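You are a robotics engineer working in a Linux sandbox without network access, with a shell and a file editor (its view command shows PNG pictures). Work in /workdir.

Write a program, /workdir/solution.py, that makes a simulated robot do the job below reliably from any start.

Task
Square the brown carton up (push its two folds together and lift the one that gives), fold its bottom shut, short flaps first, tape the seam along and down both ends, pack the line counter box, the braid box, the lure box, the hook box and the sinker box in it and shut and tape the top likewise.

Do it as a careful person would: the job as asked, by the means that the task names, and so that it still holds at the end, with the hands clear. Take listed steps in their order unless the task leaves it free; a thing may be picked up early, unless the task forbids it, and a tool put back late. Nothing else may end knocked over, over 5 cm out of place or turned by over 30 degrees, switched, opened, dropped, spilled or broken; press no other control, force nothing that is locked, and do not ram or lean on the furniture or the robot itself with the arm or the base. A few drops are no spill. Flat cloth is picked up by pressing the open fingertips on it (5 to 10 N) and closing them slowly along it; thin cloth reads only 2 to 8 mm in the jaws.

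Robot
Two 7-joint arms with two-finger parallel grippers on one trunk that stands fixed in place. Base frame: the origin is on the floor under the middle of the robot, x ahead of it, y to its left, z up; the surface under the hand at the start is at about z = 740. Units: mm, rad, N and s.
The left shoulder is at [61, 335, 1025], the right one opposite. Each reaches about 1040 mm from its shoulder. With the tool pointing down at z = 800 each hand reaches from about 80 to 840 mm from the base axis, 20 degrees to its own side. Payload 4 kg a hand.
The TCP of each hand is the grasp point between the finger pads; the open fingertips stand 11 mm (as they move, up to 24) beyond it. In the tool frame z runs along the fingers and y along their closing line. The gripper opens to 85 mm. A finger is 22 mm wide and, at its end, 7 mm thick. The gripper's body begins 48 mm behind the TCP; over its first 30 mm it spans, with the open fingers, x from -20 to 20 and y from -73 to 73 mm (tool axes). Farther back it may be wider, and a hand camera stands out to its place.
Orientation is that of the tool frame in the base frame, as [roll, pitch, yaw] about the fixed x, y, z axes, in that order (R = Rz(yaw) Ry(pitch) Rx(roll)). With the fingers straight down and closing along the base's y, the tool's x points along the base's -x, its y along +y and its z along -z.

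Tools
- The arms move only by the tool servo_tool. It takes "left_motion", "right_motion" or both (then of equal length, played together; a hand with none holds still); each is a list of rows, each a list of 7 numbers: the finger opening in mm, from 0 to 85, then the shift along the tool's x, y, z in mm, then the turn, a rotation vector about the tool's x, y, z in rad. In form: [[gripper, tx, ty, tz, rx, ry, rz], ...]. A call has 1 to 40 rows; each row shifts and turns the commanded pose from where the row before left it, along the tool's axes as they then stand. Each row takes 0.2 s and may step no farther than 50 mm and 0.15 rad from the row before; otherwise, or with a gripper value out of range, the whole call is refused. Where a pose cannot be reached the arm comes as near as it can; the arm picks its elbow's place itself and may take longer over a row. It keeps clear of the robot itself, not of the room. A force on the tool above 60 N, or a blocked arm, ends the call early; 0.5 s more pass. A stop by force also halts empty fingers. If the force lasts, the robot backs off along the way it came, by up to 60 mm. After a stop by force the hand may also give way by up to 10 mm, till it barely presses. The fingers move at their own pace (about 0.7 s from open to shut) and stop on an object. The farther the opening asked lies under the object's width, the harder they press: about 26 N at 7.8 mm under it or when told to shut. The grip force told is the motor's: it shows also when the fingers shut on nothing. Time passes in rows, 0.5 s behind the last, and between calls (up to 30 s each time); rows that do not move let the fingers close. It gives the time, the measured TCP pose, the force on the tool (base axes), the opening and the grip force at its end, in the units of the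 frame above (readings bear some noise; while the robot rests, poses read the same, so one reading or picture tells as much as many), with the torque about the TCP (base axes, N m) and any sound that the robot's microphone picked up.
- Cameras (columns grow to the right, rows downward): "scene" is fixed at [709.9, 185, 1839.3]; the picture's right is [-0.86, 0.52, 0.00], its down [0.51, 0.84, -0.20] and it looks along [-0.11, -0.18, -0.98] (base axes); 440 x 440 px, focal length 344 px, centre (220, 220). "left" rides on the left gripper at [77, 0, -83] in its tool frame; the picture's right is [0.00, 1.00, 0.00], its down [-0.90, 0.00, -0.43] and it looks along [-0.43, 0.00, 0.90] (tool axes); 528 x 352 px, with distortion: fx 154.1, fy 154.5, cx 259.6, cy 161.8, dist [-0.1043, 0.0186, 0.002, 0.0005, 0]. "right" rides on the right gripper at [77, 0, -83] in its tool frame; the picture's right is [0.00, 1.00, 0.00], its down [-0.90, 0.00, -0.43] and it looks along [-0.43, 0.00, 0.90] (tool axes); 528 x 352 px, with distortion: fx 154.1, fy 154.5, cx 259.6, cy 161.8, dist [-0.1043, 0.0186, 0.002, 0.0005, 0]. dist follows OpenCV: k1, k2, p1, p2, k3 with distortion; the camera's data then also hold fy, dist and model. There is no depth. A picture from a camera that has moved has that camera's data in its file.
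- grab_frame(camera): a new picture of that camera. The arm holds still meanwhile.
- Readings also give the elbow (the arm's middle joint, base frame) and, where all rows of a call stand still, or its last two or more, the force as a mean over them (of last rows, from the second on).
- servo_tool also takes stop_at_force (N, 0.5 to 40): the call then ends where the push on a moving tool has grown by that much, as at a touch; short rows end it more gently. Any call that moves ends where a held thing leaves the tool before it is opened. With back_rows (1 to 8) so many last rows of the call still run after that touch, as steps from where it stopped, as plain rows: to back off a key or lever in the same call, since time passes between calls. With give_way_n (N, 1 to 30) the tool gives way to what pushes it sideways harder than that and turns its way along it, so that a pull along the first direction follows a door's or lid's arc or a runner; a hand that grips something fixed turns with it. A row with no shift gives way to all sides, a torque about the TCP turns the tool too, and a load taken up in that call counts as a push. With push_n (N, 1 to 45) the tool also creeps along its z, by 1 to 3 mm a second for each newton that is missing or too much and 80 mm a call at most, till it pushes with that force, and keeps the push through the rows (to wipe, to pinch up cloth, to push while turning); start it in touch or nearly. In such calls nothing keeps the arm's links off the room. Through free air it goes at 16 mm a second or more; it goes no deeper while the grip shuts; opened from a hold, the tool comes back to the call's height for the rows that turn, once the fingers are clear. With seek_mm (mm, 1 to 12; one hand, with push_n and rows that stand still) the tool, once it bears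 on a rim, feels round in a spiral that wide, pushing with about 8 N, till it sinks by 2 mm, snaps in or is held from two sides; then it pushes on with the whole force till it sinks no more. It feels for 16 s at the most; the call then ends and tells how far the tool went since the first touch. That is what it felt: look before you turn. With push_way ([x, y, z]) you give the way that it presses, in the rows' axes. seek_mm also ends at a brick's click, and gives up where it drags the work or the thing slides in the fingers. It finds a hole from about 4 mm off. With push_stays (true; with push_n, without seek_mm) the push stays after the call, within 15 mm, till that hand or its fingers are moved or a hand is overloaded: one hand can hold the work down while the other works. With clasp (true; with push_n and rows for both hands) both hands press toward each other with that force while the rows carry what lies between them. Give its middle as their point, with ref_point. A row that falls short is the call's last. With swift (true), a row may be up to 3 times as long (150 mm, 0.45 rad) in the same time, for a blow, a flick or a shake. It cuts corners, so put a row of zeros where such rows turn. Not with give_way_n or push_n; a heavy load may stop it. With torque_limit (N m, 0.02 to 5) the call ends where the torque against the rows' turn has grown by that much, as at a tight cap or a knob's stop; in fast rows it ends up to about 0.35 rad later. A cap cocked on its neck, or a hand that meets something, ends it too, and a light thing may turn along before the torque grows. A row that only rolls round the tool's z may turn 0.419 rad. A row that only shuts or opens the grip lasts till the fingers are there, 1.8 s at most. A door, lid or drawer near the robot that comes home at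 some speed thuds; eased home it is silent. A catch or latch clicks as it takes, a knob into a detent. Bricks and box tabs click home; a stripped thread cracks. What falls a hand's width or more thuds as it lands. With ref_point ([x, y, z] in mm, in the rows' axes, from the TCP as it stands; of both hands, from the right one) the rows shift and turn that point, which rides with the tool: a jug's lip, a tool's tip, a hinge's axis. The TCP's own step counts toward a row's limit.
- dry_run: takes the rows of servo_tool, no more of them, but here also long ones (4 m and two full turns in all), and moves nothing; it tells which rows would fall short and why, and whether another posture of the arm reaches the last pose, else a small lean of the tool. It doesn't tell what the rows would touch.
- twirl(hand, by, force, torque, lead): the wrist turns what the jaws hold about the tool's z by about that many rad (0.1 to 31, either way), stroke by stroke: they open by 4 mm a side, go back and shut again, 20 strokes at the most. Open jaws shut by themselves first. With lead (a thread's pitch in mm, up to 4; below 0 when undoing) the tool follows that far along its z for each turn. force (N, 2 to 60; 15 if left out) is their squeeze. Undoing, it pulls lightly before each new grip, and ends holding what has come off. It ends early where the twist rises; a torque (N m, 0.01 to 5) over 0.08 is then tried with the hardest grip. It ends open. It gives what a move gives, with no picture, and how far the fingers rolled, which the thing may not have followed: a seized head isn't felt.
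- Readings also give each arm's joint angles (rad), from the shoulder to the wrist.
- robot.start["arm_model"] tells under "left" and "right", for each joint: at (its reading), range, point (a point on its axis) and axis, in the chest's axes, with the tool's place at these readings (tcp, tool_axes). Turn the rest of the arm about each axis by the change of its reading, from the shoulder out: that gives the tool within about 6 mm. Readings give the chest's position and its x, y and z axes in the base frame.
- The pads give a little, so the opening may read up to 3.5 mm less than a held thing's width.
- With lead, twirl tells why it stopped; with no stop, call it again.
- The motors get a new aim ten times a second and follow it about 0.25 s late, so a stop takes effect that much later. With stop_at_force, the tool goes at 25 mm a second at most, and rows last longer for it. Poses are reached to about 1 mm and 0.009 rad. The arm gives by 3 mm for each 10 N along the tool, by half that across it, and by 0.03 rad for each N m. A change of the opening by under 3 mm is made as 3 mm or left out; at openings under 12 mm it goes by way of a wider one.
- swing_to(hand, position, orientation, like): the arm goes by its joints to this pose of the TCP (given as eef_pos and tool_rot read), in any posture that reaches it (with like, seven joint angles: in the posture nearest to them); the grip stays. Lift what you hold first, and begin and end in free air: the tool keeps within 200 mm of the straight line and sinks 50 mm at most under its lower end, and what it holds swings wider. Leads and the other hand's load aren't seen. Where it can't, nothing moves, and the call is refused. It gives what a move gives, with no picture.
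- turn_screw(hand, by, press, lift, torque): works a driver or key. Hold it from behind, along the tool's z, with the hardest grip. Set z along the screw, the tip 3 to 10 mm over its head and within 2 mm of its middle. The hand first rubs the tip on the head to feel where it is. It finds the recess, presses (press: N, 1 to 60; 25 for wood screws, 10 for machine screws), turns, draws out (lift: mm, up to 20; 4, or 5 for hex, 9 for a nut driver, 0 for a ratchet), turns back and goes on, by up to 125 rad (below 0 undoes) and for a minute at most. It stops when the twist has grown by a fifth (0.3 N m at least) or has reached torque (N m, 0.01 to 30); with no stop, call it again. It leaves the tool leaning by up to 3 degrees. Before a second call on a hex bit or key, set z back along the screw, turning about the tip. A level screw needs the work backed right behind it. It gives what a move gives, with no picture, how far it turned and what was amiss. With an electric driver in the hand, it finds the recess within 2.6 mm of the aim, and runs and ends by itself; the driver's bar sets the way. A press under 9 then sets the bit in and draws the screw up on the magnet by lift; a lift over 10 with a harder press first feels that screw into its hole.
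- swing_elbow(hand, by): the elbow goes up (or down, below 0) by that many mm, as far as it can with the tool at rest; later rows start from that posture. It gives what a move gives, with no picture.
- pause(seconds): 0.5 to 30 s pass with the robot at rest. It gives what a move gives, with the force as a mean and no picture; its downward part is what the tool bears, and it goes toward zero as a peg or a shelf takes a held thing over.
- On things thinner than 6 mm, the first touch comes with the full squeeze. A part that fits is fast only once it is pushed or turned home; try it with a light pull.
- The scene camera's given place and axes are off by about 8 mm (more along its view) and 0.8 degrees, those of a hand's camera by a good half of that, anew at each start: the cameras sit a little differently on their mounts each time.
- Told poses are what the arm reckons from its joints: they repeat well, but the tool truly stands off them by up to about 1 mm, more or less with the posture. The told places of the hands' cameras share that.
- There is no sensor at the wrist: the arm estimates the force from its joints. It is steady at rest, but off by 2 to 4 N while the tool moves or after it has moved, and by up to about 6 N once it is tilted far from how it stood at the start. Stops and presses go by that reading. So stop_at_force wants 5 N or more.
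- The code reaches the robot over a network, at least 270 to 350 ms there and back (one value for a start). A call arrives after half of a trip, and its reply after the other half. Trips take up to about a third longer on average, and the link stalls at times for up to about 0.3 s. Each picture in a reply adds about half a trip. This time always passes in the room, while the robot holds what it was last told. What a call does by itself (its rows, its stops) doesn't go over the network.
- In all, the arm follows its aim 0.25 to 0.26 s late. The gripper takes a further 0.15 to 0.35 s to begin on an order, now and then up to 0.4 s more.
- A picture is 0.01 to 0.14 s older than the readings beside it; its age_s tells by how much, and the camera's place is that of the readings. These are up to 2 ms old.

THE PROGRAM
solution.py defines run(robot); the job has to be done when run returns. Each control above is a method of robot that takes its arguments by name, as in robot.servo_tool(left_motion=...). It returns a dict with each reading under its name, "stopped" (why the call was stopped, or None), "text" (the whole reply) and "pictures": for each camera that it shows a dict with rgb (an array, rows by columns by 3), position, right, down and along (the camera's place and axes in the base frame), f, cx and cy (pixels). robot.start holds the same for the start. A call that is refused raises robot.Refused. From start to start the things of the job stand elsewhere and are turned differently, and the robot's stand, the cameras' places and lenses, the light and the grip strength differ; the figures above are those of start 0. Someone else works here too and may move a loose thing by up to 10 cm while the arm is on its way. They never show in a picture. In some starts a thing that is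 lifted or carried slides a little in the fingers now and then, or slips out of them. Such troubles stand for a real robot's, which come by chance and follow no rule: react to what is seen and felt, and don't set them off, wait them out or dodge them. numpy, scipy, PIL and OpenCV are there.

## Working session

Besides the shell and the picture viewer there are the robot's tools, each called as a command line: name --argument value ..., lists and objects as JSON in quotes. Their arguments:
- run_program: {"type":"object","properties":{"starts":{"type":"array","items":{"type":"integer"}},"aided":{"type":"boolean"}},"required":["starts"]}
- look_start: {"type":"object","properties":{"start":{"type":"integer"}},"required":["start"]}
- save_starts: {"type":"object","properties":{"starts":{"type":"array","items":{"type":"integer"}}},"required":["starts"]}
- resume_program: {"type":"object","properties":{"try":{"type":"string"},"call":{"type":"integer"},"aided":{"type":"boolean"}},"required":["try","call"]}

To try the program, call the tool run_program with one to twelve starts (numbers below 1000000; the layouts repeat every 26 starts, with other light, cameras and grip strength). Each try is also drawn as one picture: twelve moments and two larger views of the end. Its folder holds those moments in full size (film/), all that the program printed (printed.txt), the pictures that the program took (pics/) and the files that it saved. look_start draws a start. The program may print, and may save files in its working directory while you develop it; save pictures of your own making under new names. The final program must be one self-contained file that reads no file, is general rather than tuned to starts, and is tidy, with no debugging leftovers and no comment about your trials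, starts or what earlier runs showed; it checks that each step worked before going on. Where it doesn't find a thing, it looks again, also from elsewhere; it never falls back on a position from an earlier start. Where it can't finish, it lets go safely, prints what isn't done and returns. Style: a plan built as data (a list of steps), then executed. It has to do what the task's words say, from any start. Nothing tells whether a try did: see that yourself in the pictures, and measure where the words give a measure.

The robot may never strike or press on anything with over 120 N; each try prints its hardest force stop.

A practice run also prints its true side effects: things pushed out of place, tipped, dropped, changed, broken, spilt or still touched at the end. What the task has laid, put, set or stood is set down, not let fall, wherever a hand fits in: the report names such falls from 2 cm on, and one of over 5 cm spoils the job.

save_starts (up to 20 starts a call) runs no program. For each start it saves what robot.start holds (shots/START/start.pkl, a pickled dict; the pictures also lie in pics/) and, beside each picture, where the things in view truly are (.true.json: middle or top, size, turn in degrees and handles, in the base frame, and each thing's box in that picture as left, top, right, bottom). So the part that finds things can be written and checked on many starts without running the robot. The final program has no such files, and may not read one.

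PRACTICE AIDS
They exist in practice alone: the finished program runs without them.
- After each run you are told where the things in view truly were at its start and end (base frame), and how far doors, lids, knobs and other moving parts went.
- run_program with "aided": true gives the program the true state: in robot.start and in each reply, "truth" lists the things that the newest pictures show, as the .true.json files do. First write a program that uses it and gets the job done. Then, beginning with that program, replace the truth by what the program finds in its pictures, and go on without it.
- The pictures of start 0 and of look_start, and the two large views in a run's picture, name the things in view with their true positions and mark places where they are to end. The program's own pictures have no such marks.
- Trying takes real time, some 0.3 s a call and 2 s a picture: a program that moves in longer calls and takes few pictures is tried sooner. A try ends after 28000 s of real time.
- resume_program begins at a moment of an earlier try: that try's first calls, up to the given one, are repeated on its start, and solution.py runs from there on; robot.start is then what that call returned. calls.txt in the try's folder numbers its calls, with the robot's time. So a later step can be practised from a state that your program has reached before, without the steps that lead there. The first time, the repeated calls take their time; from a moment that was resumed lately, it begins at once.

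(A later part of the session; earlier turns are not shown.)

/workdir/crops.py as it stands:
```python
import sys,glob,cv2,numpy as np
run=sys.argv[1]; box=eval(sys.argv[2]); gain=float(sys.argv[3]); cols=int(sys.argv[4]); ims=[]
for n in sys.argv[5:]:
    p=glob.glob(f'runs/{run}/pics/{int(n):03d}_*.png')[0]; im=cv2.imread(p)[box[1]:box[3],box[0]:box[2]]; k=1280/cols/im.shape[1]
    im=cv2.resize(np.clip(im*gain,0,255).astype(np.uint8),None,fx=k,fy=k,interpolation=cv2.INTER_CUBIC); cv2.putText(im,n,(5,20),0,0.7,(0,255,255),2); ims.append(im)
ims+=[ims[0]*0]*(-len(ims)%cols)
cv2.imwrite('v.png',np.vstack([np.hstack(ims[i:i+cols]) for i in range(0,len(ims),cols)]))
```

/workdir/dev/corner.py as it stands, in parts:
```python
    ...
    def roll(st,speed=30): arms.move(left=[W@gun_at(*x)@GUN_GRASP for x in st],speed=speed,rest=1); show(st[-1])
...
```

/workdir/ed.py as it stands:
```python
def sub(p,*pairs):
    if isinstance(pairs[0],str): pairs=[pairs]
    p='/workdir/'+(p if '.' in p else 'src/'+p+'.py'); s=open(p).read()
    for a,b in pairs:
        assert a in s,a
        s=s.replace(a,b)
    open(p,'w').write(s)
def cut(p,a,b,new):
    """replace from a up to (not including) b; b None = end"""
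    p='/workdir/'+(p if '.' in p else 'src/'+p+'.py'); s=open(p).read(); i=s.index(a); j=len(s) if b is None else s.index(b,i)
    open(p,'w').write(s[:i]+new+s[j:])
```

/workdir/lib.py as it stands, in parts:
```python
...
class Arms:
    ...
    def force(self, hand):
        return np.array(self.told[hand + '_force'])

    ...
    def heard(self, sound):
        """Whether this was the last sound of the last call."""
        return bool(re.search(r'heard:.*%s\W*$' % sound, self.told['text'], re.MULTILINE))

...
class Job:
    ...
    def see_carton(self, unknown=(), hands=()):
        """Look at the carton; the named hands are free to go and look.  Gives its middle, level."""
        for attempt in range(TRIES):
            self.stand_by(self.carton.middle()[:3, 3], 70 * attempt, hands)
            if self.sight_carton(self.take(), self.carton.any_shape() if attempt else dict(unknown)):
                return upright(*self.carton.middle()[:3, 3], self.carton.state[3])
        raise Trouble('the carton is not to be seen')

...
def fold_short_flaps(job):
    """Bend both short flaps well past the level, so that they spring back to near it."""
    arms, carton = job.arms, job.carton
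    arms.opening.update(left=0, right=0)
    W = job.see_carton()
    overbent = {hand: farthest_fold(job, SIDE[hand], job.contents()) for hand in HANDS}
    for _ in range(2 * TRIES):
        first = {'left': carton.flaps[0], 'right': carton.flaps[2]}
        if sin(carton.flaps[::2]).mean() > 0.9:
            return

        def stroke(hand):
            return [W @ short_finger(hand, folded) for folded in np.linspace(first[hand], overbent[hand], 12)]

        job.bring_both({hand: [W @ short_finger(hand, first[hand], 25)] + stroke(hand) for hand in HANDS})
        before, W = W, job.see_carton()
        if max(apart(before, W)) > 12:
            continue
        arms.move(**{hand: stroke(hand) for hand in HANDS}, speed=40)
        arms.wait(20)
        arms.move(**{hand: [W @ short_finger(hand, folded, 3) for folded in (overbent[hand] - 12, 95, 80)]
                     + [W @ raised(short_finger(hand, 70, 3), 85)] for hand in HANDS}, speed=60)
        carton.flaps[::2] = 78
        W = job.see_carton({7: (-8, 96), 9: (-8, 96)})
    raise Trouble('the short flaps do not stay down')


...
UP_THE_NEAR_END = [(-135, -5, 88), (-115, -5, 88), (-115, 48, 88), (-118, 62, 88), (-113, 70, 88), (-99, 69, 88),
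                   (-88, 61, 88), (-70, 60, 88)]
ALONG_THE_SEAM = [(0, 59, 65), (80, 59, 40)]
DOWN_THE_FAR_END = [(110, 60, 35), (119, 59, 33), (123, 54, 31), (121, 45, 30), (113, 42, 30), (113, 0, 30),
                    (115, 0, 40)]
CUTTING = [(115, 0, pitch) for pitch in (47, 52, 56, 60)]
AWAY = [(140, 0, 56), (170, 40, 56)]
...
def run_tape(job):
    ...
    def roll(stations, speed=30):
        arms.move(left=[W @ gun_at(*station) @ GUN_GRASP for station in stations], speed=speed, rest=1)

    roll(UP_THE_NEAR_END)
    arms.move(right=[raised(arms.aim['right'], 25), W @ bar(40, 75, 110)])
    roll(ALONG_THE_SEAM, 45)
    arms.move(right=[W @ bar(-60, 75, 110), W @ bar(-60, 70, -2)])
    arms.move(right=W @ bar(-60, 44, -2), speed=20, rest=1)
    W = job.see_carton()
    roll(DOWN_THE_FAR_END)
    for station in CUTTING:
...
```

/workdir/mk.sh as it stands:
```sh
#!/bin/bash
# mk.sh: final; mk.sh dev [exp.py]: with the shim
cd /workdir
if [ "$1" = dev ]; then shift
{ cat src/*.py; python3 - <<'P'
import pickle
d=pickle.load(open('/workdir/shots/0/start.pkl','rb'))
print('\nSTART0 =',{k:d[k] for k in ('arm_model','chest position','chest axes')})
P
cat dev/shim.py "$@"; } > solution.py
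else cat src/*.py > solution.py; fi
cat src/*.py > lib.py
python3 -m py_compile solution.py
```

resume_program --try "073_start1060" --call 519 --aided true

```text
start 1060: the program ran to its end; ended at 1170 s after 21 calls; force stops 0; side effects: pc carton front top is still touched; pc gun is still touched; picture: runs/077_start1060/film.png
truly, at the start (base frame, mm): line counter box middle [509.0, -200.0, 760.0], turned -169.0 degrees; brown carton inside top [631.0, 177.0, 818.0], turned -128.0 degrees; braid box middle [463.0, -115.0, 758.0], turned -142.0 degrees; lure box middle [400.0, -64.0, 754.0], turned -141.0 degrees; hook box middle [308.0, -52.0, 752.0], turned -41.0 degrees; sinker box middle [326.0, 43.0, 754.0], turned -110.0 degrees; brown carton front bottom flap middle [596.0, 204.0, 742.0], turned to 0.0 degrees (shut 90.0, open 0.0); brown carton left bottom flap middle [621.0, 229.0, 748.0], turned to 0.0 degrees (shut 90.0, open 0.0); brown carton back bottom flap middle [505.0, 85.0, 751.0], turned to 0.0 degrees (shut 90.0, open 0.0); brown carton back top flap middle [646.0, -23.0, 751.0], turned to 0.0 degrees (shut 90.0, open 0.0); brown carton back wall middle [575.0, 31.0, 751.0], turned to 178.0 degrees (shut 90.0, open 0.0); carton leaflet middle [787.0, -250.0, 825.0], turned -142.0 degrees; brown carton left wall middle [688.0, 178.0, 748.0], turned to 2.0 degrees (shut 90.0, open 0.0); brown carton left top flap middle [755.0, 126.0, 748.0], turned to 0.0 degrees (shut 90.0, open 0.0); brown carton front top flap middle [737.0, 96.0, 742.0], turned to 0.0 degrees (shut 90.0, open 0.0)
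truly, at the end (base frame, mm): brown carton middle [687.0, 96.0, 792.0], turned -88.0 degrees; brown carton right top flap middle [611.0, 17.0, 839.0], turned to 90.0 degrees (shut 90.0, open 0.0); brown carton back top flap middle [572.0, 87.0, 843.0], turned to 90.3 degrees (shut 90.0, open 0.0); brown carton front top flap middle [649.0, 95.0, 843.0], turned to 90.3 degrees (shut 90.0, open 0.0); brown carton right wall middle [614.0, -21.0, 792.0], turned to 87.6 degrees (shut 90.0, open 0.0); red tape gun middle [598.0, 386.0, 1010.0], turned -90.0 degrees; brown carton back wall middle [534.0, 86.0, 792.0], turned to 92.4 degrees (shut 90.0, open 0.0); brown carton left top flap middle [610.0, 165.0, 839.0], turned to 90.0 degrees (shut 90.0, open 0.0); brown carton left wall middle [607.0, 203.0, 792.0], turned to 87.6 degrees (shut 90.0, open 0.0); carton leaflet middle [787.0, -250.0, 825.0], turned -142.0 degrees
truly, parts that move: brown carton front bottom flap turns from 90 (shut) to 0 (open) degrees: 0 at the start, 0 to 90.3 on the way, 90 at the end; brown carton left bottom flap turns from 90 (shut) to 0 (open) degrees: 0 at the start, 0 to 132.5 on the way, 89.7 at the end; brown carton back bottom flap turns from 90 (shut) to 0 (open) degrees: 0 at the start, -2.5 to 90.3 on the way, 90 at the end; brown carton back top flap turns from 90 (shut) to 0 (open) degrees: 0 at the start, -2.7 to 90.7 on the way, 90.3 at the end; brown carton back wall turns from 90 (shut) to 0 (open) degrees: 178 at the start, 45 to 178 on the way, 92.4 at the end; brown carton left wall turns from 90 (shut) to 0 (open) degrees: 2 at the start, 2 to 135 on the way, 87.6 at the end; brown carton left top flap turns from 90 (shut) to 0 (open) degrees: 0 at the start,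 0 to 131.4 on the way, 90 at the end; brown carton front top flap turns from 90 (shut) to 0 (open) degrees: 0 at the start, -0.3 to 90.3 on the way, 90.3 at the end
start hand says [71.6 -2.8 65.8] true [ 69.8   0.   70.7] F [ 1.2 -1.2  7.6] M 0.7458157409171738 g 23.6 []
(123, 54, 31) hand says [113.1  -1.9  65.1] true [ 112.6    0.    69.9] F [ 2.  -0.5  9.6] M 1.3176406413747945 g 23.6 [' rip']
(113, 42, 30) hand says [103.3  -6.   63.4] true [ 102.2    0.2   68.8] F [  6.7   0.6  16.1] M 2.494835264803163 g 23.6 []
(131, 55, 31) hand says [128.6  -2.1  52.4] true [128.2  -0.2  56.3] F [ 4.1 -0.  -2. ] M -0.7447151683807676 g 23.6 []
(113, 42, 30) hand says [121.9  -3.8  33.5] true [124.9  -0.9  32.8] F [13.   0.3 -1.5] M -1.7436825053735345 g 23.1 [' rip']
(115, 0, 40) hand says [120.6  -3.3  -6.6] true [123.7  -1.1  -6.3] F [ 8.6 -3.1 -3.5] M -1.314253492188103 g 23.1 [' rip, snap, rip']
(115, 0, 47) hand says [120.6  -3.3  -6.3] true [123.9  -0.4  -6.1] F [ 8.9 -2.2 -4. ] M -1.327721676342764 g 23.1 [' snap']
(170, 40, 56) hand says [166.6  -2.3  37.7] true [ 170.     0.    38.4] F [ 2.1  0.2 -3.7] M -0.43832404403952235 g 23.1 []
(230, 90, 45) hand says [226.9  -1.3  87. ] true [ 229.8    0.1   87.8] F [ 3.3 -0.2 -3.3] M -0.5418380902861294 g 23.1 []
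```

```bash
cd /workdir && n=$(ls runs/077_start1060/pics | grep left.png | sort -n | tail -1 | cut -d_ -f1); python crops.py 077_start1060 "(0,0,528,352)" 1.3 1 $n
```

```text
(no output)
```

View /workdir/v.png

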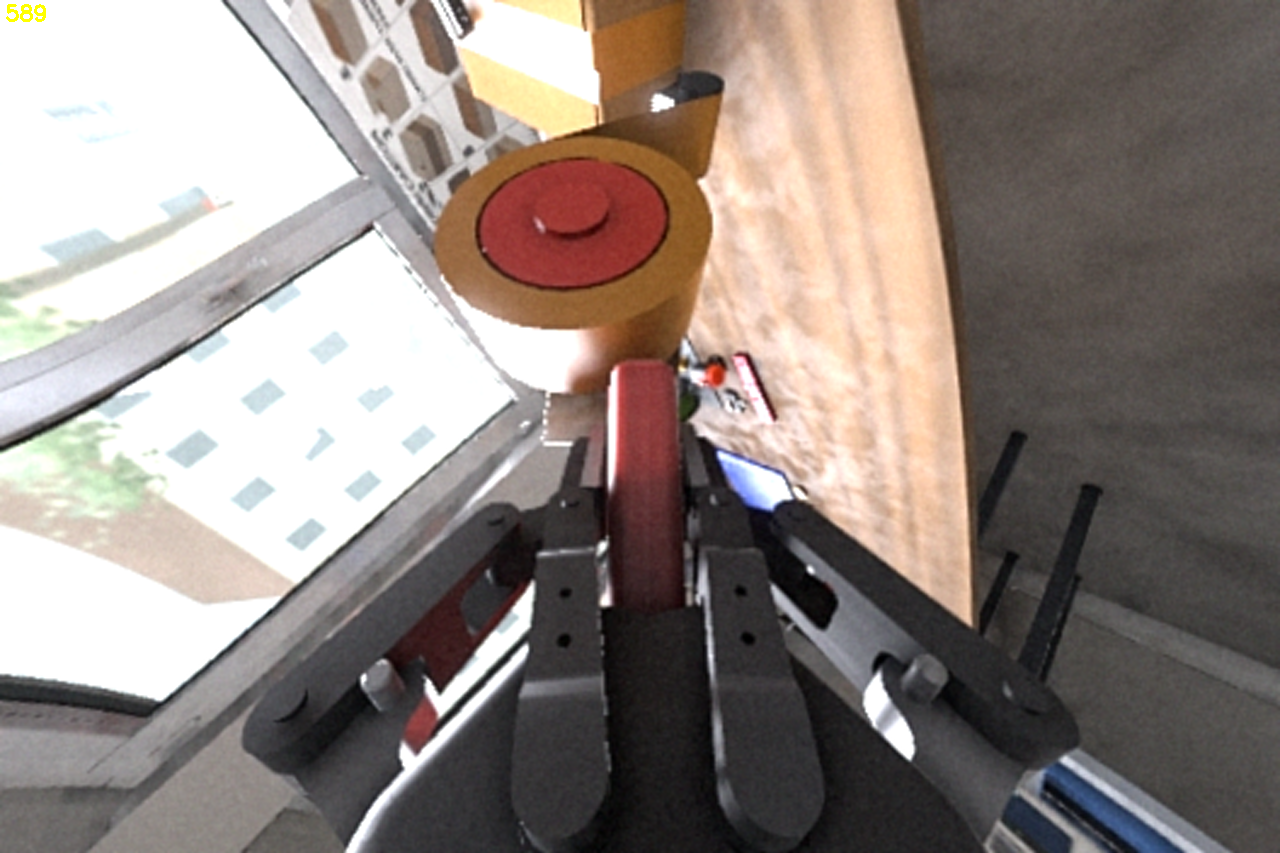

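```bash
cd /workdir && python - <<'P'
from ed import *
sub('70_shut','''DOWN_THE_FAR_END = [(110, 60, 35), (119, 59, 33), (123, 54, 31), (121, 45, 30), (113, 42, 30), (113, 0, 30),
                    (115, 0, 40)]
''','''TO_THE_FAR_EDGE = [(110, 60, 35), (122, 59, 33)]
OVER_THE_FAR_EDGE = [(x, 53, 31) for x in (129, 134, 140)]
DOWN_THE_FAR_END = [(125, 45, 30), (113, 42, 30), (113, 0, 30), (115, 0, 40)]
''')
sub('70_shut','''    W = job.see_carton()
    roll(DOWN_THE_FAR_END)
    for station in CUTTING:
        roll([station])
        if arms.heard('snap'):
            break
    roll(AWAY, 60)
''','''    W, on_top = job.see_carton(), arms.force('left')[2]
    roll(TO_THE_FAR_EDGE)
    roll_until(OVER_THE_FAR_EDGE, lambda: arms.force('left')[2] < on_top - 3)
    roll(DOWN_THE_FAR_END)
    roll_until(CUTTING, lambda: arms.heard('snap'))
    roll(AWAY, 60)
''')
sub('70_shut','''speed=speed, rest=1)

    roll(UP_THE_NEAR_END)''','''speed=speed, rest=1)

    def roll_until(stations, done):
        for station in stations:
            roll([station])
            if done():
                return

    roll(UP_THE_NEAR_END)''')
P
cat > /tmp/d.py <<'P'
STATE=True
WAY=[TO_THE_FAR_EDGE,OVER_THE_FAR_EDGE[:1],DOWN_THE_FAR_END[:1],DOWN_THE_FAR_END[1:2],DOWN_THE_FAR_END[2:]]
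P
./mk.sh dev dev/corner.py /tmp/d.py
```

```text
(no output)
```

resume_program --try "073_start1060" --call 519 --aided true

```text
start 1060: the program ran to its end; ended at 1168 s after 21 calls; force stops 0; side effects: pc carton front top is still touched; pc gun is still touched; picture: runs/078_start1060/film.png
truly, at the start (base frame, mm): line counter box middle [509.0, -200.0, 760.0], turned -169.0 degrees; brown carton inside top [631.0, 177.0, 818.0], turned -128.0 degrees; braid box middle [463.0, -115.0, 758.0], turned -142.0 degrees; lure box middle [400.0, -64.0, 754.0], turned -141.0 degrees; hook box middle [308.0, -52.0, 752.0], turned -41.0 degrees; sinker box middle [326.0, 43.0, 754.0], turned -110.0 degrees; brown carton front bottom flap middle [596.0, 204.0, 742.0], turned to 0.0 degrees (shut 90.0, open 0.0); brown carton left bottom flap middle [621.0, 229.0, 748.0], turned to 0.0 degrees (shut 90.0, open 0.0); brown carton back bottom flap middle [505.0, 85.0, 751.0], turned to 0.0 degrees (shut 90.0, open 0.0); brown carton back top flap middle [646.0, -23.0, 751.0], turned to 0.0 degrees (shut 90.0, open 0.0); brown carton back wall middle [575.0, 31.0, 751.0], turned to 178.0 degrees (shut 90.0, open 0.0); carton leaflet middle [787.0, -250.0, 825.0], turned -142.0 degrees; brown carton left wall middle [688.0, 178.0, 748.0], turned to 2.0 degrees (shut 90.0, open 0.0); brown carton left top flap middle [755.0, 126.0, 748.0], turned to 0.0 degrees (shut 90.0, open 0.0); brown carton front top flap middle [737.0, 96.0, 742.0], turned to 0.0 degrees (shut 90.0, open 0.0)
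truly, at the end (base frame, mm): brown carton middle [687.0, 97.0, 792.0], turned -89.0 degrees; brown carton right top flap middle [611.0, 18.0, 839.0], turned to 90.0 degrees (shut 90.0, open 0.0); brown carton back top flap middle [572.0, 88.0, 843.0], turned to 90.3 degrees (shut 90.0, open 0.0); brown carton front top flap middle [649.0, 96.0, 843.0], turned to 90.3 degrees (shut 90.0, open 0.0); brown carton right wall middle [613.0, -20.0, 792.0], turned to 87.6 degrees (shut 90.0, open 0.0); red tape gun middle [599.0, 387.0, 1010.0], turned -89.0 degrees; brown carton back wall middle [534.0, 87.0, 792.0], turned to 92.4 degrees (shut 90.0, open 0.0); brown carton left top flap middle [610.0, 166.0, 839.0], turned to 90.0 degrees (shut 90.0, open 0.0); brown carton left wall middle [608.0, 204.0, 792.0], turned to 87.6 degrees (shut 90.0, open 0.0); carton leaflet middle [787.0, -250.0, 825.0], turned -142.0 degrees
truly, parts that move: brown carton front bottom flap turns from 90 (shut) to 0 (open) degrees: 0 at the start, 0 to 0 on the way, 0 at the end; brown carton left bottom flap turns from 90 (shut) to 0 (open) degrees: 0 at the start, 0 to 0 on the way, 0 at the end; brown carton back bottom flap turns from 90 (shut) to 0 (open) degrees: 0 at the start, 0 to 0 on the way, 0 at the end; brown carton back top flap turns from 90 (shut) to 0 (open) degrees: 0 at the start, 0 to 90.3 on the way, 90.3 at the end; brown carton back wall turns from 90 (shut) to 0 (open) degrees: 178 at the start, 92.4 to 178 on the way, 92.4 at the end; brown carton left wall turns from 90 (shut) to 0 (open) degrees: 2 at the start, 2 to 87.6 on the way, 87.6 at the end; brown carton left top flap turns from 90 (shut) to 0 (open) degrees: 0 at the start, 0 to 90 on the way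, 90 at the end; brown carton front top flap turns from 90 (shut) to 0 (open) degrees: 0 at the start, 0 to 90.3 on the way, 90.3 at the end
start hand says [71.4 -2.9 66.1] true [ 69.8   0.1  70.9] F [ 1.2 -1.2  7.6] M 0.7458401265415268 g 23.6 []
(122, 59, 33) hand says [121.8  -2.7  61.4] true [ 124.9    0.2   60.1] F [ 8.6 -1.2  5.2] M -0.6462094217778981 g 23.6 [' rip']
(129, 53, 31) hand says [126.6  -1.2  50.7] true [ 130.5    1.    48.8] F [ 4.7 -0.  -2.1] M -0.6447349283558903 g 23.6 [' rip']
(125, 45, 30) hand says [125.   -1.6  39.9] true [ 128.5    1.    39.3] F [ 8.1  0.4 -0.7] M -1.0869027527018342 g 23.6 []
(113, 42, 30) hand says [123.   -4.9  33.1] true [125.5  -0.8  32.4] F [ 14.6   0.4   0. ] M -1.7201675368432001 g 23.6 [' rip']
(115, 0, 40) hand says [121.3  -3.2  -6.6] true [126.3  -0.   -8.2] F [12.2 -1.1 -3.3] M -1.2335936290611664 g 23.6 [' rip, snap, rip']
(115, 0, 47) hand says [121.5  -3.2  -6.1] true [123.9   0.6  -5.8] F [ 8.8 -2.8 -4.3] M -1.0686808432232102 g 23.6 [' snap']
(170, 40, 56) hand says [167.2  -1.7  38.1] true [ 169.4    1.1   38.4] F [ 2.6 -1.4 -3.7] M -0.33133096957505637 g 23.6 []
(230, 90, 45) hand says [228.   -1.4  87. ] true [ 230.9    0.2   87.2] F [ 3.7 -0.  -2.5] M -0.5715214872798569 g 23.6 []
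```

```bash
cd /workdir && cp -r src bak/src_0103f && cat mk.sh && ./mk.sh && grep -n "START0\|dev.pkl\|truth\|open(" solution.py | head; wc solution.py; python -c "import ast;ast.parse(open('solution.py').read());print('ok')"; ls; df -h /workdir | tail -1
```

```text
#!/bin/bash
# mk.sh: final; mk.sh dev [exp.py]: with the shim
cd /workdir
if [ "$1" = dev ]; then shift
{ cat src/*.py; python3 - <<'P'
import pickle
d=pickle.load(open('/workdir/shots/0/start.pkl','rb'))
print('\nSTART0 =',{k:d[k] for k in ('arm_model','chest position','chest axes')})
P
cat dev/shim.py "$@"; } > solution.py
else cat src/*.py > solution.py; fi
cat src/*.py > lib.py
python3 -m py_compile solution.py
1342:def pop_open(job, harder):
1417:            pop_open(job, min(2 * attempt, 6))
  2309  14174 111786 solution.py
ok
__pycache__
all.sh
an.py
bak
build.sh
crops.py
dbg.py
dbg3.py
dev
dill_hook.py
ed.py
fake.py
g1.py
layouts.pkl
lg.sh
lib.py
lk.py
ls_pics.py
mk.sh
mont.py
old_solution.py
pics
plotl.py
res.py
res2.py
runs
rv.py
shots
solution.py
src
start0
t_233.py
t_233b.py
t_541.py
t_att.py
t_back.py
t_box.py
t_car.py
t_col.py
t_drop.py
t_edge.py
t_far.py
t_find.py
t_fl.py
t_flat.py
t_g.py
t_grasp.py
t_gun.py
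t_held.py
t_in.py
t_lab.py
t_lines.py
t_meet.py
t_moved.py
t_patch.py
t_round.py
t_see.py
t_slide.py
t_spot.py
t_sw.py
t_tape.py
tools.py
v
v.png
v1.png
z.py
/dev/vda        252G  2.1G   80G   3% /
```

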